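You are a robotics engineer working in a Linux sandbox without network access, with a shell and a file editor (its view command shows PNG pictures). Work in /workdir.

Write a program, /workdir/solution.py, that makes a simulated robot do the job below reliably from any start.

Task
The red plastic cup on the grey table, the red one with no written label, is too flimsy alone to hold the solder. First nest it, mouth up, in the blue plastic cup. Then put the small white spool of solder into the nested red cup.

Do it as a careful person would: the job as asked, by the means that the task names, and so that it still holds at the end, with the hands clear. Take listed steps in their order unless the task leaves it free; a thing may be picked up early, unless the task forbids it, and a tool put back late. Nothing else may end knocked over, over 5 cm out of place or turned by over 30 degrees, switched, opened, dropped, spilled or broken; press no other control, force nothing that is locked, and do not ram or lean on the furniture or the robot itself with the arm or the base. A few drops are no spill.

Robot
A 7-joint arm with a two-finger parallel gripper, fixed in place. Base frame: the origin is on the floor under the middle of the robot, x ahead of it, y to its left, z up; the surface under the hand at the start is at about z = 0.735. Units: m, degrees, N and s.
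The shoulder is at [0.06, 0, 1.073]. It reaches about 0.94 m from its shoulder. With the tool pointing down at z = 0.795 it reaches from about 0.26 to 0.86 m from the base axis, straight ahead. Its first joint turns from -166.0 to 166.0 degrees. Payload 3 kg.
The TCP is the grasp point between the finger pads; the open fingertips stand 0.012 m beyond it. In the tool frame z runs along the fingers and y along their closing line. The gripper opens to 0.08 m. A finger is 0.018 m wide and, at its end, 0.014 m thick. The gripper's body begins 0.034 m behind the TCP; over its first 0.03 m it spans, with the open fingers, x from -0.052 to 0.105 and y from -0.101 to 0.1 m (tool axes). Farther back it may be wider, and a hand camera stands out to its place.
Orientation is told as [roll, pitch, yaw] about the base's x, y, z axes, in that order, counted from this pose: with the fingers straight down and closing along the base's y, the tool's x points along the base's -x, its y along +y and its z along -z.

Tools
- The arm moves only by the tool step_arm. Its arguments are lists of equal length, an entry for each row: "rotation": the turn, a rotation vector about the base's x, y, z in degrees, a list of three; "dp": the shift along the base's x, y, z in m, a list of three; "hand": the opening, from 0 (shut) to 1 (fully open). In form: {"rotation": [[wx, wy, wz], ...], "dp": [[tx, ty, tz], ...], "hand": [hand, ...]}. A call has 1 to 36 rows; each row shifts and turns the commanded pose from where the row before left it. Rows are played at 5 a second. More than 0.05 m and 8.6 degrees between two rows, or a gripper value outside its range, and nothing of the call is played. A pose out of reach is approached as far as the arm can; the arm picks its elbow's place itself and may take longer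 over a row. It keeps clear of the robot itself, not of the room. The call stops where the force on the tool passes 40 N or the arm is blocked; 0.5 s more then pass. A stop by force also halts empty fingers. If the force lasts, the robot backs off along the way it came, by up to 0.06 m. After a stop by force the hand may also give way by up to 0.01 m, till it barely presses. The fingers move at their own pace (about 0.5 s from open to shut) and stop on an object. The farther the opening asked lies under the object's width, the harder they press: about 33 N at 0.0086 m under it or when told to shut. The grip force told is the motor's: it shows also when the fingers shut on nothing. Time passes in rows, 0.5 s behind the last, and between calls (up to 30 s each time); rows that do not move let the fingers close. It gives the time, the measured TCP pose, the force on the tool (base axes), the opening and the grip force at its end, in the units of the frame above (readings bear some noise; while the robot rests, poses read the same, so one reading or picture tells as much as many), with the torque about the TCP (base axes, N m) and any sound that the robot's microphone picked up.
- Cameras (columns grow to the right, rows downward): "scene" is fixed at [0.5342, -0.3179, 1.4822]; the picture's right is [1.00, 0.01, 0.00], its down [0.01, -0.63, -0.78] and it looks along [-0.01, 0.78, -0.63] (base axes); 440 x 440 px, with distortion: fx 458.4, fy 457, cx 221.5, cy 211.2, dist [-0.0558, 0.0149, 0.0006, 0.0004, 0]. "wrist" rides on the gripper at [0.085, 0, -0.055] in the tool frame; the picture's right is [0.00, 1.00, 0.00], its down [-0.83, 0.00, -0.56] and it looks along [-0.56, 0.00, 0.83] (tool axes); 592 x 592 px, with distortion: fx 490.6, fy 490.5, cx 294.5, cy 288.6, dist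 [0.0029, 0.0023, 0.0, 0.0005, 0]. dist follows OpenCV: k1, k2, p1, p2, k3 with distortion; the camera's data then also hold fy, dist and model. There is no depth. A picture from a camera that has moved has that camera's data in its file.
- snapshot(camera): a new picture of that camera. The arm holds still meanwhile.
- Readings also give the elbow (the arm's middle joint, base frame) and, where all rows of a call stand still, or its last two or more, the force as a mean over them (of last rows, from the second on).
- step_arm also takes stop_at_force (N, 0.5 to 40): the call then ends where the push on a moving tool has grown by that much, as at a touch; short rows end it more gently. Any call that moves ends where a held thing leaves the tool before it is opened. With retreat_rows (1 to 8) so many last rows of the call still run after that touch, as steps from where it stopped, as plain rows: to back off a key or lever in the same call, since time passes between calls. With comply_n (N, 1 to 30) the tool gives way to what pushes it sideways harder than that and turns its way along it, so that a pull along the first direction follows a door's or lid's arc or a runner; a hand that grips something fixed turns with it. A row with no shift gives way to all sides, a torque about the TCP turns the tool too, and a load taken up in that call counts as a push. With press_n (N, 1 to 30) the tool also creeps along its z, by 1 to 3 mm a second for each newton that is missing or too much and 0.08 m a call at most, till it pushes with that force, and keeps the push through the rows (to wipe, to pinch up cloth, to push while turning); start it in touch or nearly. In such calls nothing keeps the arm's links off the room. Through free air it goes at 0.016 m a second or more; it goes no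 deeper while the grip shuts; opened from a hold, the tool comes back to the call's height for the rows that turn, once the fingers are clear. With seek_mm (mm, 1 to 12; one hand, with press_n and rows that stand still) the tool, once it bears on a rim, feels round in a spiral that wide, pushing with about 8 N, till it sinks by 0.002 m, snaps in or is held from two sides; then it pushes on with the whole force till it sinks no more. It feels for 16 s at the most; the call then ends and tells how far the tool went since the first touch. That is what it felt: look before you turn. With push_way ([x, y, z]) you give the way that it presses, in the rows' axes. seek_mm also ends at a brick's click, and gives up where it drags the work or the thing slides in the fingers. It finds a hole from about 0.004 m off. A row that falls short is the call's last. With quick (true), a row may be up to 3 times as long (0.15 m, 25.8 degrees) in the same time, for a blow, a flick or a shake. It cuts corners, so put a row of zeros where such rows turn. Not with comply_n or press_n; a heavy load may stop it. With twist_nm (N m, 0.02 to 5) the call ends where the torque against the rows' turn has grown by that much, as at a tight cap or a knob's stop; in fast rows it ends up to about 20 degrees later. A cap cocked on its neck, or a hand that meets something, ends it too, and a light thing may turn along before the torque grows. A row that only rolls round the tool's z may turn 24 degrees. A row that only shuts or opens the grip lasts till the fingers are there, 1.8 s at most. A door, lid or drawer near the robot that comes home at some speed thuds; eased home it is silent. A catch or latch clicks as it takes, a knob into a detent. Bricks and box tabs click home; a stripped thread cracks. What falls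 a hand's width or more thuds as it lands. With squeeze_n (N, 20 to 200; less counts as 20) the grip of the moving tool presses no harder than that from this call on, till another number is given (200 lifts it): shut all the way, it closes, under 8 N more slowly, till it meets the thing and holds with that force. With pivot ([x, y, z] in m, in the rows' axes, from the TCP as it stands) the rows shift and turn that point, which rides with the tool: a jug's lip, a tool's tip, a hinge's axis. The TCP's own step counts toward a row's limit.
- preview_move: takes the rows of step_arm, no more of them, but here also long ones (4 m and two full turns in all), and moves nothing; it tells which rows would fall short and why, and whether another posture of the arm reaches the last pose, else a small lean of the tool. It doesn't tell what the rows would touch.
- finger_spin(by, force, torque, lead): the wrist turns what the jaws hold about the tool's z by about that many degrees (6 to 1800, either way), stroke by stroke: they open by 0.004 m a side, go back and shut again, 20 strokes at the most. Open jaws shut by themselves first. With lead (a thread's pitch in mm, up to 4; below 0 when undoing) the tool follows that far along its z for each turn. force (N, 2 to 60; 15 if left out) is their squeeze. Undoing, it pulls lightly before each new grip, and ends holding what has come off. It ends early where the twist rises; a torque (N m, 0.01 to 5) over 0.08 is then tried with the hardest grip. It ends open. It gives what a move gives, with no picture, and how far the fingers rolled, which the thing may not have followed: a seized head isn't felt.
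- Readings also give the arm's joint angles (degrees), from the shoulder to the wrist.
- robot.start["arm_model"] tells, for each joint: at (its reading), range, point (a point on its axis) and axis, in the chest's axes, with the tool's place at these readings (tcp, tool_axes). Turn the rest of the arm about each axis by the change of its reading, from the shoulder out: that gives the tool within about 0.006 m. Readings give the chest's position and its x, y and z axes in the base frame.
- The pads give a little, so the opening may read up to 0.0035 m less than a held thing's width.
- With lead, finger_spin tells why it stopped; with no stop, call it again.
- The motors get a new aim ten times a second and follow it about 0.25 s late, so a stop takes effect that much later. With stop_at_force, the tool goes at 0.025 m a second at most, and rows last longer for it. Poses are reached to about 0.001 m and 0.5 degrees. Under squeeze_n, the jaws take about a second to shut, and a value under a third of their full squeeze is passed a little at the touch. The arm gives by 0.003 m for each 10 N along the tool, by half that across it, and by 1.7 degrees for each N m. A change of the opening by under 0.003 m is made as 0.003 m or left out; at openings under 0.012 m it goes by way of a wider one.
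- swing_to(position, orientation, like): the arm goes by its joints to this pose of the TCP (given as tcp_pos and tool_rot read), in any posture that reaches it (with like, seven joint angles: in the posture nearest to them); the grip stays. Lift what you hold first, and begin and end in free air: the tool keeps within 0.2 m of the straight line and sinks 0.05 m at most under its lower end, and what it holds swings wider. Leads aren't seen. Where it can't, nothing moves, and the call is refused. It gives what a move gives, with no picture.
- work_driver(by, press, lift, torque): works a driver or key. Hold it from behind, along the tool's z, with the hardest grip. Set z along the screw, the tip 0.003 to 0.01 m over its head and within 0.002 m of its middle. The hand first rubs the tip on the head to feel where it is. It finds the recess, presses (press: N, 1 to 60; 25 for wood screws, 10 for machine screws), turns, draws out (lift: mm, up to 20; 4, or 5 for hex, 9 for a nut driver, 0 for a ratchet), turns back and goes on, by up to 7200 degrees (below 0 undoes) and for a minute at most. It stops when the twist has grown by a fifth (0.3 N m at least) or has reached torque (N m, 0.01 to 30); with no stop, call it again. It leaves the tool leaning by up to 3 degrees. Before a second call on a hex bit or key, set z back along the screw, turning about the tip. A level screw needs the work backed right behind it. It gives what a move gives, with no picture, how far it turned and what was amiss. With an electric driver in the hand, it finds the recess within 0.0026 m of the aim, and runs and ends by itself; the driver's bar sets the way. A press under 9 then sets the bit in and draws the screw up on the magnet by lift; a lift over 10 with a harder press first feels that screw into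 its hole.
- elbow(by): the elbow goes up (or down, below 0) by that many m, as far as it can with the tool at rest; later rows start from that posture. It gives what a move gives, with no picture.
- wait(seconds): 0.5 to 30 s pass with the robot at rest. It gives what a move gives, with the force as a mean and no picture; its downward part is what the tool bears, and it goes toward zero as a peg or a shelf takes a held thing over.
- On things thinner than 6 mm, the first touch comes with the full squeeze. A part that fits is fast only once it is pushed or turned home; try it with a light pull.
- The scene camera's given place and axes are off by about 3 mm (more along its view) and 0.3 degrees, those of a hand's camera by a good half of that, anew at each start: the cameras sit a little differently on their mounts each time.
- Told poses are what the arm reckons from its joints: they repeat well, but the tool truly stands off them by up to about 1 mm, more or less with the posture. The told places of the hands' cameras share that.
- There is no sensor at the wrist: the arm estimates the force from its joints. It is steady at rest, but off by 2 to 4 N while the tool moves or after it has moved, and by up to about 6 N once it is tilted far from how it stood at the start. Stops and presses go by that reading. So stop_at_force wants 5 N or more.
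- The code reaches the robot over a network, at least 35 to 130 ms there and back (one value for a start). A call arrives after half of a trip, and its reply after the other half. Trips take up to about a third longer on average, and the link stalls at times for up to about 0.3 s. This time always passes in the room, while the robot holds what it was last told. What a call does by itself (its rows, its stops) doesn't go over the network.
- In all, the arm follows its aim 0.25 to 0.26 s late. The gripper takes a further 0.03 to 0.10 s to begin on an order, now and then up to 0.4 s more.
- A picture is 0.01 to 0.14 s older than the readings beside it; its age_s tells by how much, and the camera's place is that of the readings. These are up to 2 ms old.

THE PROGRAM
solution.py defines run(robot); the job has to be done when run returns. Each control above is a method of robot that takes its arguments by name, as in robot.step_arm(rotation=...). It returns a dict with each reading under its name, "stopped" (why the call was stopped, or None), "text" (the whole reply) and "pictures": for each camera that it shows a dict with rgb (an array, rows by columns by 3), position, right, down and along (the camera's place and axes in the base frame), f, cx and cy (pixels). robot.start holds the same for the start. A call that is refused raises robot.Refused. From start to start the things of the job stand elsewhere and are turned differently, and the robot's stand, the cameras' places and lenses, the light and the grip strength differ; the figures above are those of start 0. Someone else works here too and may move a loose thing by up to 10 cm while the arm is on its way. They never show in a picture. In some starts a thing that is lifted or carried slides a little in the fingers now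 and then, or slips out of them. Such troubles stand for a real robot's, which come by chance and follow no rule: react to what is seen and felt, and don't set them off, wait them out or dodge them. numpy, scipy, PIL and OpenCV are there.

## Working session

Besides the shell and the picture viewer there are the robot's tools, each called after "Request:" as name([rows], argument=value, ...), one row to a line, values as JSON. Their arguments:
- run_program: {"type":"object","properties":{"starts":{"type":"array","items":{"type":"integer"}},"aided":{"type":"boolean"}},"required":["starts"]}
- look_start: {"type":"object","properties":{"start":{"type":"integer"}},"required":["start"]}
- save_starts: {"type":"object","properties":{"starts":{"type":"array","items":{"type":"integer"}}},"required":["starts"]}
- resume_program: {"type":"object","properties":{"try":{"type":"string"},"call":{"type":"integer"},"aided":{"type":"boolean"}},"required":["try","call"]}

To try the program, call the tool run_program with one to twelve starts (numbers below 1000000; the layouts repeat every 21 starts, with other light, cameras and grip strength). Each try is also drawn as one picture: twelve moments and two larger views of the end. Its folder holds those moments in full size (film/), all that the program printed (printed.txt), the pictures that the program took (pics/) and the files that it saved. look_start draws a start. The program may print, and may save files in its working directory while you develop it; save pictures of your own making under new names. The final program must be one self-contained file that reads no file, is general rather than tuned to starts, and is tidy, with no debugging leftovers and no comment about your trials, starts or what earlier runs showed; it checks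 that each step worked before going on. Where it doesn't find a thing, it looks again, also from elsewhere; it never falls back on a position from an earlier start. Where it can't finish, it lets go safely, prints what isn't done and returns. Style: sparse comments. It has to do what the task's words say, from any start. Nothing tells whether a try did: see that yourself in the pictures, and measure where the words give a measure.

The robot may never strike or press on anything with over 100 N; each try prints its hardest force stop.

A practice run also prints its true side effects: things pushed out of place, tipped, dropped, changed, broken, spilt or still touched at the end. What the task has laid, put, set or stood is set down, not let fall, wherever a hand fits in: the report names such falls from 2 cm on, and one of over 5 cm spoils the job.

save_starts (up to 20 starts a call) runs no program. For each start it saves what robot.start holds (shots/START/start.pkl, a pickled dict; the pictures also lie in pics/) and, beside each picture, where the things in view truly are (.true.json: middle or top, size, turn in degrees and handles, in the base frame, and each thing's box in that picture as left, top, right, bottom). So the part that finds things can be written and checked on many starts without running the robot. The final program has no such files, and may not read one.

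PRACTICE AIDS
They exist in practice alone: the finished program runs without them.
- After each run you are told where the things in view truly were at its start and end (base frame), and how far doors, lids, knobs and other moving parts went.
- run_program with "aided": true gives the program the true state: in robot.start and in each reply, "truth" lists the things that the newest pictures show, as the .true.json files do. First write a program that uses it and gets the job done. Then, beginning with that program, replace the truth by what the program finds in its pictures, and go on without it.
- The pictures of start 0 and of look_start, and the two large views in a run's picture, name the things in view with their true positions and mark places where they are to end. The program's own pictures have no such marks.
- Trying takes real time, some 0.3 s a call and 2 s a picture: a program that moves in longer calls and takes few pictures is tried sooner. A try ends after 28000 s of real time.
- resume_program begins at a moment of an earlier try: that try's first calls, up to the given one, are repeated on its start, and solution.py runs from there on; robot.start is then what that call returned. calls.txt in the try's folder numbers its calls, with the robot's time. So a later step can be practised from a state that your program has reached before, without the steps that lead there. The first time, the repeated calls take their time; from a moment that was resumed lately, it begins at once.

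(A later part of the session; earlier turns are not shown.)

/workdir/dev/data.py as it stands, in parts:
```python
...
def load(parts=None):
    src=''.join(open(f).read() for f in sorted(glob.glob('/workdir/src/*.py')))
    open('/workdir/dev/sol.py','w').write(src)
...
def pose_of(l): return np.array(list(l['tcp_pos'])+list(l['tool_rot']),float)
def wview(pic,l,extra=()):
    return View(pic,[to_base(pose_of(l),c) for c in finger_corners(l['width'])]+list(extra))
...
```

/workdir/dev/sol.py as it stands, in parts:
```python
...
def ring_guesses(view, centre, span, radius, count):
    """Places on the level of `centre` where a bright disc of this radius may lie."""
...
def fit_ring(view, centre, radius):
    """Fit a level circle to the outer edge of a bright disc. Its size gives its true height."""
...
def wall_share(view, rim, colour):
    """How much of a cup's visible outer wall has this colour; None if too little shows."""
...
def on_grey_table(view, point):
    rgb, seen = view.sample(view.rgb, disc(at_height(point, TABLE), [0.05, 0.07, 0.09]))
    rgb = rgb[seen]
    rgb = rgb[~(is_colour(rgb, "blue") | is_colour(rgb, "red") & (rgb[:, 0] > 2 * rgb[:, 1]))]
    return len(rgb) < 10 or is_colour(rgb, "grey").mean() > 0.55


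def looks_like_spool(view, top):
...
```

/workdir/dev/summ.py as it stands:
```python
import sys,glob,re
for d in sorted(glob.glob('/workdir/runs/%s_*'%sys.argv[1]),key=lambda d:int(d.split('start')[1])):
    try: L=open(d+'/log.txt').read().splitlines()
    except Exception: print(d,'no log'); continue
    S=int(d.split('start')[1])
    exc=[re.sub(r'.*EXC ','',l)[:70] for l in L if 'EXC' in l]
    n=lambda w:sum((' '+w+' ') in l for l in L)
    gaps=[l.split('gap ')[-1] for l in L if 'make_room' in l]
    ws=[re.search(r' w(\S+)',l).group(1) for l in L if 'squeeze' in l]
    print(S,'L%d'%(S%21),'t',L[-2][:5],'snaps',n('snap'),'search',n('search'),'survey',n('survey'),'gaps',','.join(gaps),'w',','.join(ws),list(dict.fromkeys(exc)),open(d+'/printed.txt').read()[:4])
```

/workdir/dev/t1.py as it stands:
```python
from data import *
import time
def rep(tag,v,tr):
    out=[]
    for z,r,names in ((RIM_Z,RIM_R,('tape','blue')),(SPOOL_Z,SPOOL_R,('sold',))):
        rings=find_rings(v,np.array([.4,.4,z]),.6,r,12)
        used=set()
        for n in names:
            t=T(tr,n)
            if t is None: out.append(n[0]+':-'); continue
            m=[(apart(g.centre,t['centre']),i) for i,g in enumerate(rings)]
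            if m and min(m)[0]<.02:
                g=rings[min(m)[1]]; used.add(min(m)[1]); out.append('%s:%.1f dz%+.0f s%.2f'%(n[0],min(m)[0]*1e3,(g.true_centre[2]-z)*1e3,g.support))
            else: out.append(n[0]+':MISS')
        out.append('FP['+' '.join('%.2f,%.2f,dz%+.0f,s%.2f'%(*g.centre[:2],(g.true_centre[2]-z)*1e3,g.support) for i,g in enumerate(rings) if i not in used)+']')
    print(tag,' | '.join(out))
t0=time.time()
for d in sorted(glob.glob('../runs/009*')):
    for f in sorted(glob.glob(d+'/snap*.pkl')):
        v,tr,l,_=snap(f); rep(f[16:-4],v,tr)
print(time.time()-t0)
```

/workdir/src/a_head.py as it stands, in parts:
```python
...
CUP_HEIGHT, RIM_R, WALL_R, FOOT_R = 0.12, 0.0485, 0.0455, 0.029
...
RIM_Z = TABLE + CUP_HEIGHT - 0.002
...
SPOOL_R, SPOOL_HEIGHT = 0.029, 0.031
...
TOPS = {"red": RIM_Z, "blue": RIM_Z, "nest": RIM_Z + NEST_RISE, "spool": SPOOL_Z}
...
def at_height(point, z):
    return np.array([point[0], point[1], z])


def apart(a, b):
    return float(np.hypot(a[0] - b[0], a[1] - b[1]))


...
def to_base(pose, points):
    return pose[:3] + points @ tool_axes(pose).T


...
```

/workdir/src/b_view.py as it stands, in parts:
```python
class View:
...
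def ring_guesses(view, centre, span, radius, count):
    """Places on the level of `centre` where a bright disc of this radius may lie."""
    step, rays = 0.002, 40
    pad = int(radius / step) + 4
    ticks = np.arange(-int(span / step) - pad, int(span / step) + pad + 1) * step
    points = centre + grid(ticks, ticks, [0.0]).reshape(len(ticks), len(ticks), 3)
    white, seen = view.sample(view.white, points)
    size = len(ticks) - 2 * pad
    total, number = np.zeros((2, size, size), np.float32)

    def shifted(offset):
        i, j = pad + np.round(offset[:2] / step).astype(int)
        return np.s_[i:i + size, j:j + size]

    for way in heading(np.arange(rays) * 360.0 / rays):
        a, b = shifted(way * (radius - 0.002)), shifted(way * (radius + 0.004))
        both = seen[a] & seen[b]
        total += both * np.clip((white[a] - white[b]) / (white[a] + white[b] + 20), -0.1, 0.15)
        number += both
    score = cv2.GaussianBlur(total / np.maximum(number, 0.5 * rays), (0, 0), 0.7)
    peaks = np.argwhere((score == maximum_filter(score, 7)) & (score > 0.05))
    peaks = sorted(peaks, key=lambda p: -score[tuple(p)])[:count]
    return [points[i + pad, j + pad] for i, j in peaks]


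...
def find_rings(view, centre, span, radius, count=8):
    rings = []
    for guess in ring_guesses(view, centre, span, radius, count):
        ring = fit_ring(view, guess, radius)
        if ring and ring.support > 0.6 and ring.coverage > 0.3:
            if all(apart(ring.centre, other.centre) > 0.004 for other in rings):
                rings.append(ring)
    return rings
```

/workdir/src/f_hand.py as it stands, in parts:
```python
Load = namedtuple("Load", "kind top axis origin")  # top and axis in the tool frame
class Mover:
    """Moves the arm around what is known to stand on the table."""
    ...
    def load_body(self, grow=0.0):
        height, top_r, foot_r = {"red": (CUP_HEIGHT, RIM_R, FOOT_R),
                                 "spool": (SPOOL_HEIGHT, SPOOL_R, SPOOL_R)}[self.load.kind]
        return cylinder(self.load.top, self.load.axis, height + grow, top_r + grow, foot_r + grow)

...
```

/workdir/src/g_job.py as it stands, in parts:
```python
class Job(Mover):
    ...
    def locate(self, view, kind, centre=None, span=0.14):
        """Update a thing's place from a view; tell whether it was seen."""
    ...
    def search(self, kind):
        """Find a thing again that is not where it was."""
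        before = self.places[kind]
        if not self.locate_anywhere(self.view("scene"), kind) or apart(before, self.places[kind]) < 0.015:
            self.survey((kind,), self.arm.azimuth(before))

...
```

Request:
run_program(starts=[210,211,212,213,214,215,216,218,219,220])

```text
start 210: the program ran to its end; ended at 73 s after 55 calls; force stops 0; side effects: none; picture: runs/012_start210/film.png
truly, at the start (base frame, m): taped plastic cup middle [0.723, 0.219, 0.795], turned -45.0 degrees; blue plastic cup middle [0.487, 0.552, 0.795], turned 138.0 degrees; solder spool middle [0.607, 0.148, 0.75], turned -15.0 degrees
truly, at the end (base frame, m): taped plastic cup middle [0.485, 0.559, 0.822], turned -47.0 degrees; blue plastic cup middle [0.487, 0.557, 0.795], turned 138.0 degrees; solder spool middle [0.489, 0.557, 0.794], turned 73.0 degrees; motor connector middle [0.452, 0.715, 0.745], turned -45.0 degrees; carton lid middle [0.69, 0.617, 0.77], turned to -0.0 degrees (shut 0.0, open 150.0); motor cable middle [0.739, 0.506, 0.813]; motor cable middle [0.729, 0.499, 0.798]; motor cable middle [0.722, 0.492, 0.791]; motor cable middle [0.716, 0.484, 0.785]; small carton middle [0.7, 0.626, 0.753], turned -45.0 degrees; screwdriver middle [0.595, 0.733, 0.747], turned -115.0 degrees; limit switch middle [0.779, 0.536, 0.743], turned -70.0 degrees; inlet connector middle [0.734, 0.312, 0.747], turned -15.0 degrees
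truly, parts that move: emergency stop button slides from 0 (shut) to 8 (open) mm: 0 at the start, 0 to 0 on the way, 0 at the end; enable button slides from 0 (shut) to 4 (open) mm: -0 at the start, -0 to -0 on the way, -0 at the end; cabinet mains switch turns from -10 (shut) to 10 (open) degrees: 10 at the start, 10 to 10 on the way, 10 at the end; carton lid turns from 0 (shut) to 150 (open) degrees: -0 at the start, -0 to -0 on the way, -0 at the end
Done: the red cup is nested in the blue cup and holds the spool.

start 211: the program ran to its end; ended at 77 s after 55 calls; force stops 0; side effects: none; picture: runs/012_start211/film.png
truly, at the start (base frame, m): taped plastic cup middle [0.306, 0.666, 0.795], turned 0.0 degrees; blue plastic cup middle [0.054, 0.579, 0.795], turned -115.0 degrees; solder spool middle [0.181, 0.586, 0.75], turned 49.0 degrees
truly, at the end (base frame, m): taped plastic cup middle [0.049, 0.581, 0.821], turned -7.0 degrees; blue plastic cup middle [0.052, 0.581, 0.795], turned -113.0 degrees; solder spool middle [0.053, 0.58, 0.792], turned 44.0 degrees; motor cable middle [0.114, 0.849, 0.785]; motor cable middle [0.113, 0.859, 0.791]; motor cable middle [0.112, 0.869, 0.798]; inlet connector middle [0.248, 0.739, 0.747], turned 30.0 degrees; motor cable middle [0.115, 0.88, 0.813]; parts bag middle [0.274, 0.823, 0.751]; carton lid middle [0.002, 0.924, 0.77], turned to -0.0 degrees (shut 0.0, open 150.0); emergency stop button middle [0.462, 0.625, 1.09], slid to 0.0 (shut 0.0, open 0.008); limit switch middle [0.122, 0.93, 0.743], turned -25.0 degrees; small carton middle [0.002, 0.938, 0.753], turned 0.0 degrees; enable button middle [0.476, 0.555, 0.853], slid to -0.0 (shut 0.0, open 0.004)
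truly, parts that move: emergency stop button slides from 0 (shut) to 8 (open) mm: 0 at the start, 0 to 0 on the way, 0 at the end; enable button slides from 0 (shut) to 4 (open) mm: -0 at the start, -0 to -0 on the way, -0 at the end; cabinet mains switch turns from -10 (shut) to 10 (open) degrees: 10 at the start, 10 to 10 on the way, 10 at the end; carton lid turns from 0 (shut) to 150 (open) degrees: -0 at the start, -0 to -0 on the way, -0 at the end
Done: the red cup is nested in the blue cup and holds the spool.

start 212: the program ran to its end; ended at 66 s after 48 calls; force stops 0; side effects: none; picture: runs/012_start212/film.png
truly, at the start (base frame, m): taped plastic cup middle [0.356, 0.616, 0.795], turned 0.0 degrees; blue plastic cup middle [0.116, 0.49, 0.795], turned -21.0 degrees; solder spool middle [0.373, 0.42, 0.75], turned 159.0 degrees; emergency stop button middle [0.512, 0.575, 1.09], slid to 0.0 (shut 0.0, open 0.008); enable button middle [0.526, 0.505, 0.853], slid to -0.0 (shut 0.0, open 0.004)
truly, at the end (base frame, m): taped plastic cup middle [0.112, 0.488, 0.822], turned 1.0 degrees; blue plastic cup middle [0.115, 0.488, 0.795], turned -19.0 degrees; solder spool middle [0.115, 0.488, 0.805], turned 171.0 degrees; inlet connector middle [0.298, 0.689, 0.747], turned 30.0 degrees; motor cable middle [0.164, 0.799, 0.785]; motor cable middle [0.163, 0.809, 0.791]; motor cable middle [0.162, 0.819, 0.798]; motor cable middle [0.165, 0.83, 0.813]; emergency stop button middle [0.512, 0.575, 1.09], slid to 0.0 (shut 0.0, open 0.008); parts bag middle [0.324, 0.773, 0.751]
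truly, parts that move: emergency stop button slides from 0 (shut) to 8 (open) mm: 0 at the start, 0 to 0 on the way, 0 at the end; enable button slides from 0 (shut) to 4 (open) mm: -0 at the start, -0 to -0 on the way, -0 at the end; cabinet mains switch turns from -10 (shut) to 10 (open) degrees: 10 at the start, 10 to 10 on the way, 10 at the end
Done: the red cup is nested in the blue cup and holds the spool.

start 213: the program ran to its end; ended at 63 s after 46 calls; force stops 0; side effects: none; picture: runs/012_start213/film.png
truly, at the start (base frame, m): taped plastic cup middle [0.306, 0.666, 0.795], turned 0.0 degrees; blue plastic cup middle [0.014, 0.658, 0.795], turned 27.0 degrees; solder spool middle [0.183, 0.543, 0.75], turned -124.0 degrees; emergency stop button middle [0.462, 0.625, 1.09], slid to 0.0 (shut 0.0, open 0.008)
truly, at the end (base frame, m): taped plastic cup middle [0.009, 0.657, 0.822], turned 6.0 degrees; blue plastic cup middle [0.012, 0.657, 0.795], turned 37.0 degrees; solder spool middle [0.013, 0.658, 0.795], turned -98.0 degrees; motor cable middle [0.114, 0.849, 0.785]; motor cable middle [0.113, 0.859, 0.791]; motor cable middle [0.115, 0.88, 0.813]; motor cable middle [0.112, 0.869, 0.798]; carton lid middle [0.002, 0.924, 0.77], turned to -0.0 degrees (shut 0.0, open 150.0); inlet connector middle [0.248, 0.739, 0.747], turned 30.0 degrees; small carton middle [0.002, 0.938, 0.753], turned 0.0 degrees; limit switch middle [0.122, 0.93, 0.743], turned -25.0 degrees; parts bag middle [0.274, 0.823, 0.751]
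truly, parts that move: emergency stop button slides from 0 (shut) to 8 (open) mm: 0 at the start, 0 to 0 on the way, 0 at the end; enable button slides from 0 (shut) to 4 (open) mm: -0 at the start, -0 to -0 on the way, -0 at the end; cabinet mains switch turns from -10 (shut) to 10 (open) degrees: 10 at the start, 10 to 10 on the way, 10 at the end; carton lid turns from 0 (shut) to 150 (open) degrees: -0 at the start, -0 to -0 on the way, -0 at the end
Done: the red cup is nested in the blue cup and holds the spool.

start 214: the program ran to its end; ended at 72 s after 58 calls; force stops 0; side effects: none; picture: runs/012_start214/film.png
truly, at the start (base frame, m): taped plastic cup middle [0.306, 0.616, 0.795], turned 0.0 degrees; blue plastic cup middle [0.218, 0.461, 0.795], turned -9.0 degrees; solder spool middle [0.428, 0.43, 0.75], turned -86.0 degrees; emergency stop button middle [0.462, 0.575, 1.09], slid to 0.0 (shut 0.0, open 0.008); enable button middle [0.476, 0.505, 0.853], slid to -0.0 (shut 0.0, open 0.004); cabinet mains switch middle [0.477, 0.509, 0.762], turned to 10.0 degrees (shut -10.0, open 10.0); drive cabinet middle [0.487, 0.707, 0.905], turned 17.0 degrees
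truly, at the end (base frame, m): taped plastic cup middle [0.216, 0.446, 0.821], turned 2.0 degrees; blue plastic cup middle [0.219, 0.446, 0.795], turned -19.0 degrees; solder spool middle [0.219, 0.446, 0.803], turned -79.0 degrees; emergency stop button middle [0.462, 0.575, 1.09], slid to 0.0 (shut 0.0, open 0.008); inlet connector middle [0.248, 0.689, 0.747], turned 30.0 degrees; drive cabinet middle [0.487, 0.707, 0.905], turned 17.0 degrees; parts bag middle [0.274, 0.773, 0.751]; motor cable middle [0.114, 0.799, 0.785]; motor cable middle [0.113, 0.809, 0.791]; motor cable middle [0.112, 0.819, 0.798]; motor cable middle [0.115, 0.83, 0.813]
truly, parts that move: emergency stop button slides from 0 (shut) to 8 (open) mm: 0 at the start, 0 to 0 on the way, 0 at the end; enable button slides from 0 (shut) to 4 (open) mm: -0 at the start, -0 to -0 on the way, -0 at the end; cabinet mains switch turns from -10 (shut) to 10 (open) degrees: 10 at the start, 10 to 10 on the way, 10 at the end
Done: the red cup is nested in the blue cup and holds the spool.

start 215: the program ran to its end; ended at 64 s after 49 calls; force stops 0; side effects: none; picture: runs/012_start215/film.png
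truly, at the start (base frame, m): taped plastic cup middle [0.306, 0.666, 0.795], turned 0.0 degrees; blue plastic cup middle [0.162, 0.473, 0.795], turned 94.0 degrees; solder spool middle [0.343, 0.476, 0.75], turned -76.0 degrees
truly, at the end (base frame, m): taped plastic cup middle [0.147, 0.489, 0.82], turned -5.0 degrees; blue plastic cup middle [0.15, 0.489, 0.795], turned 95.0 degrees; solder spool middle [0.151, 0.49, 0.791], turned -60.0 degrees; emergency stop button middle [0.462, 0.625, 1.09], slid to 0.0 (shut 0.0, open 0.008); enable button middle [0.476, 0.555, 0.853], slid to -0.0 (shut 0.0, open 0.004); inlet connector middle [0.248, 0.739, 0.747], turned 30.0 degrees; cabinet mains switch middle [0.477, 0.559, 0.762], turned to 10.0 degrees (shut -10.0, open 10.0); motor cable middle [0.114, 0.849, 0.785]; motor cable middle [0.113, 0.859, 0.791]; motor cable middle [0.112, 0.869, 0.798]; parts bag middle [0.274, 0.823, 0.751]; motor cable middle [0.115, 0.88, 0.813]; drive cabinet middle [0.487, 0.757, 0.905], turned 17.0 degrees
truly, parts that move: emergency stop button slides from 0 (shut) to 8 (open) mm: 0 at the start, 0 to 0 on the way, 0 at the end; enable button slides from 0 (shut) to 4 (open) mm: -0 at the start, -0 to -0 on the way, -0 at the end; cabinet mains switch turns from -10 (shut) to 10 (open) degrees: 10 at the start, 10 to 10 on the way, 10 at the end; carton lid turns from 0 (shut) to 150 (open) degrees: -0 at the start, -0 to -0 on the way, -0 at the end
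Done: the red cup is nested in the blue cup and holds the spool.

start 216: the program ran to its end; ended at 68 s after 48 calls; force stops 0; side effects: none; picture: runs/012_start216/film.png
truly, at the start (base frame, m): taped plastic cup middle [0.687, 0.254, 0.795], turned -45.0 degrees; blue plastic cup middle [0.351, 0.4, 0.795], turned -146.0 degrees; solder spool middle [0.637, 0.023, 0.75], turned 11.0 degrees; emergency stop button middle [0.768, 0.115, 1.09], slid to 0.0 (shut 0.0, open 0.008); enable button middle [0.729, 0.056, 0.853], slid to -0.0 (shut 0.0, open 0.004); cabinet mains switch middle [0.733, 0.059, 0.762], turned to 10.0 degrees (shut -10.0, open 10.0)
truly, at the end (base frame, m): taped plastic cup middle [0.351, 0.411, 0.821], turned -44.0 degrees; blue plastic cup middle [0.353, 0.409, 0.795], turned -145.0 degrees; solder spool middle [0.353, 0.409, 0.805], turned 35.0 degrees; motor cable middle [0.681, 0.52, 0.785]; motor cable middle [0.687, 0.528, 0.791]; motor cable middle [0.694, 0.535, 0.798]; motor cable middle [0.704, 0.541, 0.813]; inlet connector middle [0.698, 0.347, 0.747], turned -15.0 degrees; motor connector middle [0.417, 0.75, 0.745], turned -45.0 degrees
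truly, parts that move: emergency stop button slides from 0 (shut) to 8 (open) mm: 0 at the start, 0 to 0 on the way, 0 at the end; enable button slides from 0 (shut) to 4 (open) mm: -0 at the start, -0 to -0 on the way, -0 at the end; cabinet mains switch turns from -10 (shut) to 10 (open) degrees: 10 at the start, 10 to 10 on the way, 10 at the end; carton lid turns from 0 (shut) to 150 (open) degrees: -0 at the start, -0 to -0 on the way, -0 at the end
Done: the red cup is nested in the blue cup and holds the spool.

start 218: the program ran to its end; ended at 77 s after 54 calls; force stops 0; side effects: none; picture: runs/012_start218/film.png
truly, at the start (base frame, m): taped plastic cup middle [0.652, 0.29, 0.795], turned -45.0 degrees; blue plastic cup middle [0.421, 0.4, 0.795], turned 97.0 degrees; solder spool middle [0.674, 0.012, 0.75], turned 97.0 degrees; emergency stop button middle [0.733, 0.15, 1.09], slid to 0.0 (shut 0.0, open 0.008); enable button middle [0.693, 0.091, 0.853], slid to -0.0 (shut 0.0, open 0.004)
truly, at the end (base frame, m): taped plastic cup middle [0.42, 0.413, 0.824], turned -45.0 degrees; blue plastic cup middle [0.422, 0.411, 0.795], turned 100.0 degrees; solder spool middle [0.423, 0.411, 0.807], turned 122.0 degrees; motor cable middle [0.646, 0.555, 0.785]; motor cable middle [0.652, 0.563, 0.791]; inlet connector middle [0.663, 0.383, 0.747], turned -15.0 degrees; motor cable middle [0.658, 0.57, 0.798]; motor cable middle [0.669, 0.576, 0.813]; parts bag middle [0.741, 0.423, 0.751]; carton lid middle [0.62, 0.687, 0.77], turned to -0.0 degrees (shut 0.0, open 150.0); limit switch middle [0.709, 0.607, 0.743], turned -70.0 degrees; small carton middle [0.629, 0.697, 0.753], turned -45.0 degrees
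truly, parts that move: emergency stop button slides from 0 (shut) to 8 (open) mm: 0 at the start, 0 to 0 on the way, 0 at the end; enable button slides from 0 (shut) to 4 (open) mm: -0 at the start, -0 to -0 on the way, -0 at the end; cabinet mains switch turns from -10 (shut) to 10 (open) degrees: 10 at the start, 10 to 10 on the way, 10 at the end; carton lid turns from 0 (shut) to 150 (open) degrees: -0 at the start, -0 to -0 on the way, -0 at the end
Done: the red cup is nested in the blue cup and holds the spool.

start 219: the program ran to its end; ended at 67 s after 63 calls; force stops 0; side effects: none; picture: runs/012_start219/film.png
truly, at the start (base frame, m): taped plastic cup middle [0.593, 0.356, 0.795], turned 93.0 degrees; blue plastic cup middle [0.335, 0.441, 0.795], turned -134.0 degrees; solder spool middle [0.5, 0.101, 0.75], turned 58.0 degrees
truly, at the end (base frame, m): taped plastic cup middle [0.333, 0.437, 0.825], turned 112.0 degrees; blue plastic cup middle [0.331, 0.439, 0.795], turned -131.0 degrees; solder spool middle [0.5, 0.101, 0.75], turned 58.0 degrees; motor connector middle [0.416, 0.68, 0.745], turned -45.0 degrees; motor cable middle [0.681, 0.449, 0.785]; motor cable middle [0.687, 0.457, 0.791]; motor cable middle [0.694, 0.464, 0.798]; motor cable middle [0.704, 0.471, 0.813]; carton lid middle [0.655, 0.582, 0.77], turned to -0.0 degrees (shut 0.0, open 150.0); small carton middle [0.664, 0.591, 0.753], turned -45.0 degrees
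truly, parts that move: emergency stop button slides from 0 (shut) to 8 (open) mm: 0 at the start, 0 to 0 on the way, 0 at the end; carton lid turns from 0 (shut) to 150 (open) degrees: -0 at the start, -0 to -0 on the way, -0 at the end
Not done: nesting the red cup in the blue cup and putting the spool into the nested cup, because there is no room for the hand at the red cup.

start 220: the program ran to its end; ended at 66 s after 50 calls; force stops 0; side effects: none; picture: runs/012_start220/film.png
truly, at the start (base frame, m): taped plastic cup middle [0.687, 0.254, 0.795], turned -45.0 degrees; blue plastic cup middle [0.443, 0.541, 0.795], turned 89.0 degrees; solder spool middle [0.548, 0.17, 0.75], turned 54.0 degrees; enable button middle [0.729, 0.056, 0.853], slid to -0.0 (shut 0.0, open 0.004); inlet connector middle [0.698, 0.347, 0.747], turned -15.0 degrees
truly, at the end (base frame, m): taped plastic cup middle [0.44, 0.547, 0.824], turned -51.0 degrees; blue plastic cup middle [0.441, 0.545, 0.795], turned 93.0 degrees; solder spool middle [0.441, 0.545, 0.797], turned 103.0 degrees; motor cable middle [0.704, 0.541, 0.813]; motor cable middle [0.687, 0.528, 0.791]; motor cable middle [0.681, 0.52, 0.785]; motor cable middle [0.694, 0.535, 0.798]; motor connector middle [0.417, 0.75, 0.745], turned -45.0 degrees; carton lid middle [0.655, 0.652, 0.77], turned to -0.0 degrees (shut 0.0, open 150.0); small carton middle [0.665, 0.662, 0.753], turned -45.0 degrees; screwdriver middle [0.56, 0.768, 0.747], turned -115.0 degrees; limit switch middle [0.744, 0.571, 0.743], turned -70.0 degrees; inlet connector middle [0.698, 0.347, 0.747], turned -15.0 degrees; parts bag middle [0.776, 0.388, 0.751]
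truly, parts that move: enable button slides from 0 (shut) to 4 (open) mm: -0 at the start, -0 to -0 on the way, -0 at the end; emergency stop button slides from 0 (shut) to 8 (open) mm: 0 at the start, 0 to 0 on the way, 0 at the end; cabinet mains switch turns from -10 (shut) to 10 (open) degrees: 10 at the start, 10 to 10 on the way, 10 at the end; carton lid turns from 0 (shut) to 150 (open) degrees: -0 at the start, -0 to -0 on the way, -0 at the end
Done: the red cup is nested in the blue cup and holds the spool.
```

```bash
cd /workdir && python3 dev/summ.py 012
```

```text
210 L0 t  73.3 snaps 19 search 0 survey 1 gaps 0.032,0.162,0.054,0.030,0.197 w 0.0044,0.0458 [] Done
211 L1 t  76.8 snaps 17 search 0 survey 1 gaps 0.030,0.070,0.033,0.032,0.198 w 0.0045,0.0453 [] Done
212 L2 t  66.0 snaps 16 search 0 survey 1 gaps 0.032,0.156,0.054,0.198 w 0.0040,0.0451 [] Done
213 L3 t  62.4 snaps 15 search 0 survey 1 gaps 0.033,0.149,0.050,0.199 w 0.0037,0.0450 [] Done
214 L4 t  71.8 snaps 21 search 0 survey 1 gaps 0.036,0.147,0.028,0.135 w 0.0045,0.0459 [] Done
215 L5 t  64.1 snaps 16 search 0 survey 1 gaps 0.034,0.126,0.034,0.178 w 0.0045,0.0456 [] Done
216 L6 t  68.3 snaps 16 search 0 survey 1 gaps 0.032,0.155,0.029,0.179 w 0.0047,0.0452 [] Done
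218 L8 t  76.7 snaps 18 search 0 survey 1 gaps 0.028,0.030,0.155,0.024,0.182 w 0.0038,0.0458 [] Done
219 L9 t  66.9 snaps 22 search 1 survey 2 gaps 0.095,0.068,0.155 w 0.0039 ["Trouble('there is no room for the hand at the red cup') "] Not 
220 L10 t  66.2 snaps 17 search 0 survey 1 gaps 0.033,0.164,0.054,0.201 w 0.0044,0.0458 [] Done
```

```bash
cd /workdir && cut -c1-170 runs/012_start219/log.txt | sed -E 's/\(\(\[[^)]*\)/(..)/' | awk '$1>28 || $1=="snap"' | grep -v refit | tail -42 | head -32
```

```text
 57.0  move (..),0.035)  -> True | [0.3352, 0.4379, 0.9992, -0.4, -0.2, 79.8] F[-0.4, 0.0, -0.2] w0.0339 g0 J3 16 
      snap 16 wrist 
 57.0  locate (view,nest)  -> False [0.3354, 0.4373, 0.88]
 57.0  choose (arr,arr,nest)  -> (56,0) 
 57.9  move (..),0.035)  -> True | [0.3363, 0.4373, 1.0004, 0.3, 0.0, 80.3] F[0.1, 0.1, -0.4] w0.0339 g0 J3 15 
      snap 17 wrist 
 57.9  locate (view,nest)  -> False [0.3354, 0.4373, 0.88]
 57.9 is_nested ()  -> False 
 59.2   set_fingers (0.034)  -> None | [0.3358, 0.4366, 1.0003, 0.2, 0.0, 80.3] F[0.0, 0.1, -0.6] w0.0339 g0 J3 15 
 59.2   choose (arr,arr,red)  -> EXC Trouble('there is no room for the hand at the red cup') 
 59.2  take (red,fn,0.034,30)  -> EXC Trouble('there is no room for the hand at the red cup') 
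 59.2 nest_cup ()  -> EXC Trouble('there is no room for the hand at the red cup') 
 60.2  move (..),0.02)  -> True | [0.3358, 0.4366, 1.0003, 0.2, 0.0, 80.3] F[-0.1, 0.1, -0.6] w0.0339 g0 J3 15 
 60.2 back_off ()  -> None 
 60.2  choose (arr,arr,nest)  -> (56,0) 
 61.0  move (..),0.035)  -> True | [0.3354, 0.4383, 1.0004, -0.1, 0.2, 80.0] F[0.6, 0.0, -0.3] w0.0339 g0 J3 16 
      snap 18 wrist 
 61.0  locate (view,nest)  -> False [0.3354, 0.4373, 0.88]
 61.0  choose (arr,arr,nest)  -> (56,0) 
 62.0  move (..),0.035)  -> True | [0.3351, 0.4373, 0.9992, -0.1, 0.2, 80.0] F[0.5, 0.4, 0.1] w0.0339 g0 J3 16 
      snap 19 wrist 
 62.0  locate (view,nest)  -> False [0.3354, 0.4373, 0.88]
 62.0 is_nested ()  -> False 
 63.2   set_fingers (0.034)  -> None | [0.3351, 0.4373, 0.9992, -0.1, 0.2, 80.0] F[0.6, 0.5, 0.1] w0.0339 g0 J3 16 
 63.2   choose (arr,arr,red)  -> EXC Trouble('there is no room for the hand at the red cup') 
 63.2  take (red,fn,0.034,30)  -> EXC Trouble('there is no room for the hand at the red cup') 
 63.2 nest_cup ()  -> EXC Trouble('there is no room for the hand at the red cup') 
 64.3  move (..),0.02)  -> True | [0.3352, 0.4373, 1.0004, -0.1, 0.2, 80.0] F[0.4, 0.3, -0.7] w0.0339 g0 J3 16 
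 64.3 back_off ()  -> None 
 64.3  choose (arr,arr,nest)  -> (56,0) 
 65.1  move (..),0.035)  -> True | [0.3359, 0.4369, 1.0, 0.1, -0.3, 80.0] F[0.5, 0.1, -1.3] w0.0339 g0 J3 15 
      snap 20 wrist 
```

```bash
cd /workdir && cut -c1-150 runs/012_start219/log.txt | sed -E 's/\(\(\[[^)]*\)/(..)/' | grep -v -e choose -e make_room | sed -n '28,62p'; cd dev; cat > snaps.py <<'E'
import sys,pickle,cv2,numpy as np
d=sys.argv[1]; ks=[int(k) for k in sys.argv[2].split(',')]; sz=int(sys.argv[3]) if len(sys.argv)>3 else 400
ims=[]
for k in ks:
    o=pickle.load(open(f'/workdir/runs/{d}/snap{k:02d}.pkl','rb'))['o']; im=cv2.resize(list(o['pictures'].values())[0]['rgb'][...,::-1],(sz,sz),interpolation=cv2.INTER_AREA).copy()
    cv2.putText(im,str(k),(5,20),0,.7,(0,255,0),2); ims.append(im)
c=min(4,len(ims))
while len(ims)%c: ims.append(ims[0]*0)
cv2.imwrite('/workdir/pics/m.png',np.vstack([np.hstack(ims[i:i+c]) for i in range(0,len(ims),c)]))
E
python3 snaps.py 012_start219 12,13,14,16
```

```text
 20.6   search (red)  -> None 
 24.2   move (..),0.035)  -> True | [0.5554, 0.3816, 1.0013, -7.9, -0.1, 55.2] F[-0.3, 0.6, 0.2] w0.0342 g0 J3 5 
      snap 6 wrist 
 24.2   locate (view,red)  -> True [0.592, 0.3548, 0.853] tape 294.0
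 25.6   move (..),0.035)  -> True | [0.5553, 0.3803, 0.8986, -7.9, 0.3, 55.0] F[0.4, 1.1, -0.7] w0.0342 g0 J3 2
      snap 7 wrist 
 25.6   locate (view,red)  -> True [0.5915, 0.3548, 0.853] tape 294.0
 28.5   move (..),0.005) {'stop_at_force': 10} -> True | [0.554, 0.3813, 0.8435, -7.9, -0.2, 55.1] F[-0.1, 1.1,
 29.8   set_fingers (0) {'squeeze_n': 30} -> None | [0.554, 0.3812, 0.8439, -8.0, -0.2, 55.1] F[-0.1, 1.4, 0.6] w0.0039 g31 J3 2 
 32.0   move (..),0.022)  -> True | [0.5539, 0.3808, 0.999, -7.9, -0.2, 55.0] F[-0.6, -0.7, -2.0] w0.0039 g31 J3 
      snap 8 wrist 
 32.0   refit_load (view)  -> None ([0.0001, -0.0467, -0.0026],[-0.0035, -0.1392, -0.9903])
 32.0  take (red,fn,0.034,30)  -> None 
 35.4  move (..),0.022)  -> True | [0.286, 0.4476, 1.0006, -8.3, -0.2, 79.7] F[1.6, 0.1, 0.3] w0.0039 g31 J3 18 
      snap 9 wrist 
 35.4  refit_load (view)  -> None ([0.0001, -0.0467, -0.0026],[-0.0035, -0.1392, -0.9903])
 35.4  locate (view,blue)  -> True [0.3355, 0.4372, 0.853]
      snap 10 wrist 
 36.6  refit_load (view)  -> None ([0.0001, -0.0467, -0.0026],[-0.0035, -0.1392, -0.9903])
 36.6  locate (view,blue)  -> True [0.3356, 0.4372, 0.853]
 37.5  move (..),0.022)  -> True | [0.2911, 0.4458, 0.983, -8.2, -0.2, 80.2] F[1.2, 0.7, 0.0] w0.0039 g31 J3 
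      snap 11 wrist 
 37.5  refit_load (view)  -> None ([0.0001, -0.0467, -0.0026],[-0.0035, -0.1392, -0.9903])
 37.5  locate (view,blue)  -> True [0.3354, 0.4373, 0.853]
 43.3  move (..),0.005) {'stop_at_force': 6} -> False | [0.29, 0.446, 0.8733, -7.8, -0.3, 80.1] F[-1.1, 0.0, 
 44.0  move (..))  -> True | [0.2902, 0.4456, 0.8754, -7.8, -0.4, 80.1] F[-0.9, 0.1, -1.3] w0.0039 g31 J3 16 
 45.4   set_fingers (0.034)  -> None | [0.2902, 0.4457, 0.8754, -7.8, -0.4, 80.1] F[-0.9, 0.0, -1.1] w0.0339 g0 J3 16 
 46.8   move (..),0.008)  -> True | [0.2902, 0.4453, 0.9047, -7.7, -0.4, 80.1] F[0.2, -0.5, -2.2] w0.0339 g0 
 47.9   move (..),0.035)  -> True | [0.2905, 0.4457, 1.0006, -7.7, -0.4, 80.1] F[-0.7, 1.7, -1.1] w0.0339 g0 J3 
 47.9  release (0.034)  -> None 
 47.9 nest_cup ()  -> None 
 49.0  move (..),0.035)  -> True | [0.3358, 0.4374, 1.0, -0.1, 0.2, 79.9] F[0.5, 0.2, -0.4] w0.0339 g0 J3 15 
      snap 12 wrist 
 49.0  locate (view,nest)  -> False [0.3354, 0.4373, 0.88]
 49.9  move (..),0.035)  -> True | [0.3356, 0.4373, 1.0, -0.2, 0.2, 79.8] F[0.5, 0.2, -0.5] w0.0339 g0 J3 16 
```

View /workdir/pics/m.png

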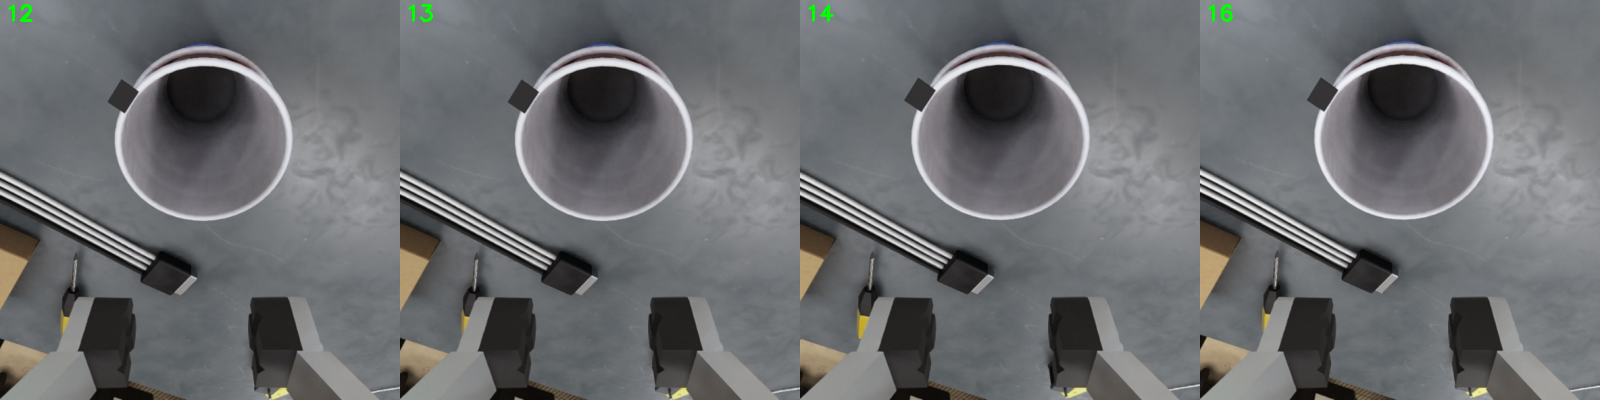

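```bash
cd /workdir/dev && cat > why.py <<'E'
from data import *
def snapv(d,k):
    D=pickle.load(open(f'/workdir/runs/{d}/snap{k:02d}.pkl','rb')); cam,pic=list(D['o']['pictures'].items())[0]; l=D['last']; extra=[]
    if D['load']:
        class M: load=Load(*D['load'])
        extra=[to_base(pose_of(l),Mover.load_body(M,.003))]
    return wview(pic,l,extra),D
if __name__=='__main__':
  d=sys.argv[1]
  for a in sys.argv[2:]:
    k,kind=a.split(':'); v,D=snapv(d,int(k)); c=D['places'][kind]; r=SPOOL_R if kind=='spool' else RIM_R
    print('snap',k,kind,c.round(3),D['last']['tcp_pos'])
    for g in ring_guesses(v,c,.14,r,12):
        ring=fit_ring(v,g,r)
        if ring is None: print('  guess',g.round(3),None); continue
        t=ring.true_centre
        print('  guess',g.round(3),t.round(4),'sup %.2f cov %.2f'%ring[2:],'grey',on_grey_table(v,t),'red',wall_share(v,at_height(t,RIM_Z),'red'),'blue',wall_share(v,at_height(t,RIM_Z),'blue'),'spool',looks_like_spool(v,t))
E
grep -n -B3 -A3 'red)  -> False' ../runs/012_start219/log.txt | cut -c1-140 | head -12; python3 why.py 012_start219 12:nest 3:red; python3 snaps.py 012_start219 3,4,5,6
```

```text
18- 11.9   make_room ([0.5889, 0.4034, 0.844, -8.0, 0.0, 0.0],0,red)  -> None gap 0.095
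19- 13.2   move (([0.5889, 0.4034, 0.899, -8.0, 0.0, 0.0]),0.035)  -> True | [0.5891, 0.4039, 0.8983, -8.1, -0.2, 0.0] F[0.3, 0.3, 1.2] w0.0
20-      snap 3 wrist 
21: 13.2   locate (view,red)  -> False [0.5889, 0.3579, 0.853] tape 294.0
22- 14.5   move (([0.5891, 0.4039, 1.0, -8.1, -0.2, 0.0]),0.035)  -> True | [0.5889, 0.4034, 1.0, -8.1, -0.1, 0.0] F[0.9, 0.0, -0.1] w0.0342
23-      snap 4 scene 
24- 14.5    locate (view,red,[0.3353, 0.1952, 0.853],0.6)  -> True [0.5949, 0.3555, 0.853] tape 294.0
snap 12 nest [0.335 0.437 0.88 ] [0.3358, 0.4374, 1.0]
snap 3 red [0.589 0.358 0.853] [0.5891, 0.4039, 0.8983]
  guess [0.573 0.444 0.853] [0.5731 0.4456 0.8465] sup 0.25 cov 0.53 grey True red 0.0 blue 0.0 spool False
  guess [0.683 0.364 0.853] [0.6809 0.3588 0.8559] sup 0.23 cov 0.44 grey True red 0.0 blue 0.0 spool False
  guess [0.669 0.368 0.853] [0.6699 0.3702 0.8499] sup 0.26 cov 0.52 grey True red 0.010309278350515464 blue 0.0 spool False
  guess [0.553 0.452 0.853] [0.5711 0.4478 0.8368] sup 0.27 cov 0.54 grey True red 0.0 blue 0.0 spool False
  guess [0.595 0.324 0.853] None
```

View /workdir/pics/m.png

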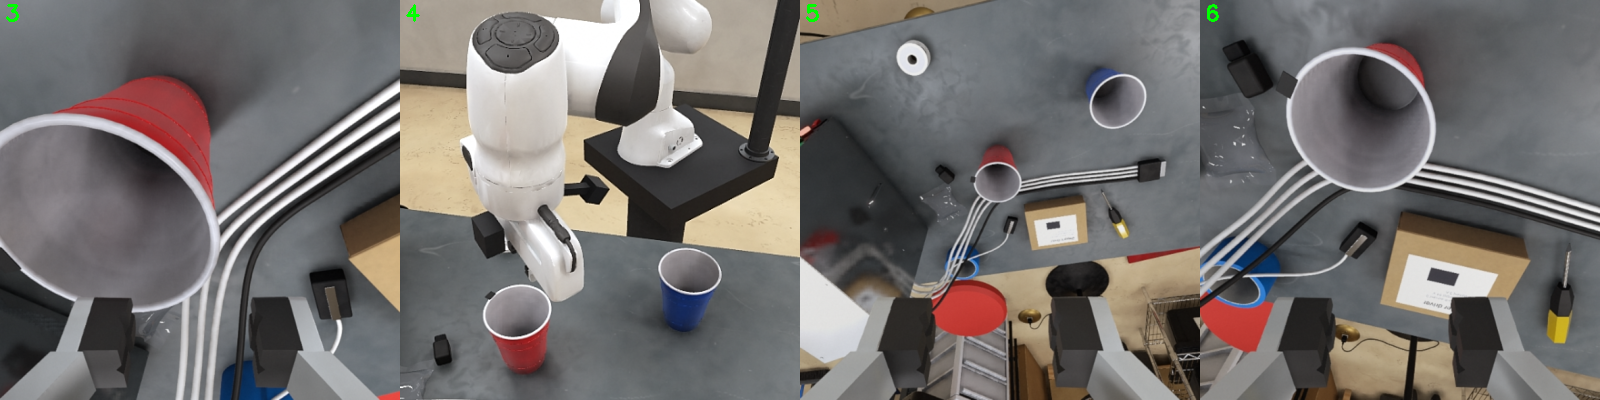

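```bash
cd /workdir && python3 - <<'E'
p='src/b_view.py'; s=open(p).read()
s=s.replace("pad = int(radius / step) + 4","pad = int(radius / step) + 5")
s=s.replace("    size = len(ticks) - 2 * pad\n","    bright = cv2.dilate(white * seen, np.ones((3, 3), np.uint8))\n    size = len(ticks) - 2 * pad\n")
s=s.replace("shifted(way * (radius + 0.004))","shifted(way * (radius + 0.006))")
s=s.replace("np.clip((white[a] - white[b]) / (white[a] + white[b] + 20), -0.1, 0.15)","np.clip((bright[a] - white[b]) / (bright[a] + white[b] + 20), -0.1, 0.2)")
s=s.replace("for guess in ring_guesses(view, centre, span, radius, count):","for guess in ring_guesses(view, centre, span, radius, count) + [centre]:")
open(p,'w').write(s)
E
cd dev && cat > reg.py <<'E'
from why import *
import re,collections
st=collections.defaultdict(list); bad=[]
for d in sorted(sum([glob.glob('/workdir/runs/%s_*'%r) for r in sys.argv[1:]],[])):
    if not os.path.exists(d+'/log.txt'): continue
    k=None
    for l in open(d+'/log.txt'):
        m=re.match(r' *snap (\d+) (\w+)',l)
        if m: k=int(m.group(1)); cam=m.group(2)
        m=re.search(r'locate \(view,(\w+)\)  -> (\w+) (\[[^\]]*\])',l)
        if not m: continue
        kind=m.group(1); v,D=snapv(os.path.basename(d),k); c=D['places'][kind]; r=SPOOL_R if kind=='spool' else RIM_R
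        ref=np.array(eval(m.group(3)))
        gs=ring_guesses(v,c,.14,r,12); rank=[i for i,g in enumerate(gs) if apart(g,ref)<.01]
        class J(Job):
            def __init__(s): s.places=dict(D['places']); s.cabinet=None; s.tape=None; s.arm=type('A',(),dict(shoulder=np.array([.06,0,1.07])))
        j=J(); ok=j.locate(v,kind); rings=[g for g in find_rings(v,c,.14,r,12) if apart(g.centre,j.places[kind])<.01]
        if ok: st[kind].append((rank[0] if rank else 99,apart(j.places[kind],ref)*1e3,rings[0].support,rings[0].coverage,(rings[0].true_centre[2]-TOPS[kind])*1e3))
        if not ok or m.group(2)=='False' or not rank: bad.append((os.path.basename(d),k,kind,m.group(2),ok,rank))
for k,v in st.items():
    v=np.array(v); print(k,len(v),'rank max',v[:,0].max(),'diff max %.1f'%v[:,1].max(),'support min/5%%: %.2f %.2f'%(v[:,2].min(),np.percentile(v[:,2],5)),'cov min %.2f'%v[:,3].min(),'dz %.1f..%.1f'%(v[:,4].min(),v[:,4].max()))
for b in bad: print(b)
E
python3 reg.py 011 012; python3 t1.py | awk '{print}' | grep -c MISS; python3 t1.py | grep -o MISS | wc -l
```

```text
red 30 rank max 0.0 diff max 0.3 support min/5%: 0.87 0.88 cov min 0.62 dz -2.9..7.3
blue 30 rank max 0.0 diff max 0.1 support min/5%: 0.86 0.86 cov min 0.53 dz -3.3..7.2
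nest 65 rank max 0.0 diff max 3.5 support min/5%: 0.62 0.72 cov min 0.59 dz -4.1..9.7
spool 30 rank max 0.0 diff max 0.1 support min/5%: 0.86 0.87 cov min 0.58 dz -3.4..4.1
('011_start16', 3, 'red', 'False', False, [0])
('012_start219', 3, 'red', 'False', True, [0])
('012_start219', 12, 'nest', 'False', True, [0])
('012_start219', 13, 'nest', 'False', True, [0])
('012_start219', 14, 'nest', 'False', True, [0])
('012_start219', 15, 'nest', 'False', True, [0])
('012_start219', 16, 'nest', 'False', True, [0])
('012_start219', 17, 'nest', 'False', True, [0])
('012_start219', 18, 'nest', 'False', True, [0])
('012_start219', 19, 'nest', 'False', True, [0])
('012_start219', 20, 'nest', 'False', True, [0])
('012_start219', 21, 'nest', 'False', True, [0])
16
21
```

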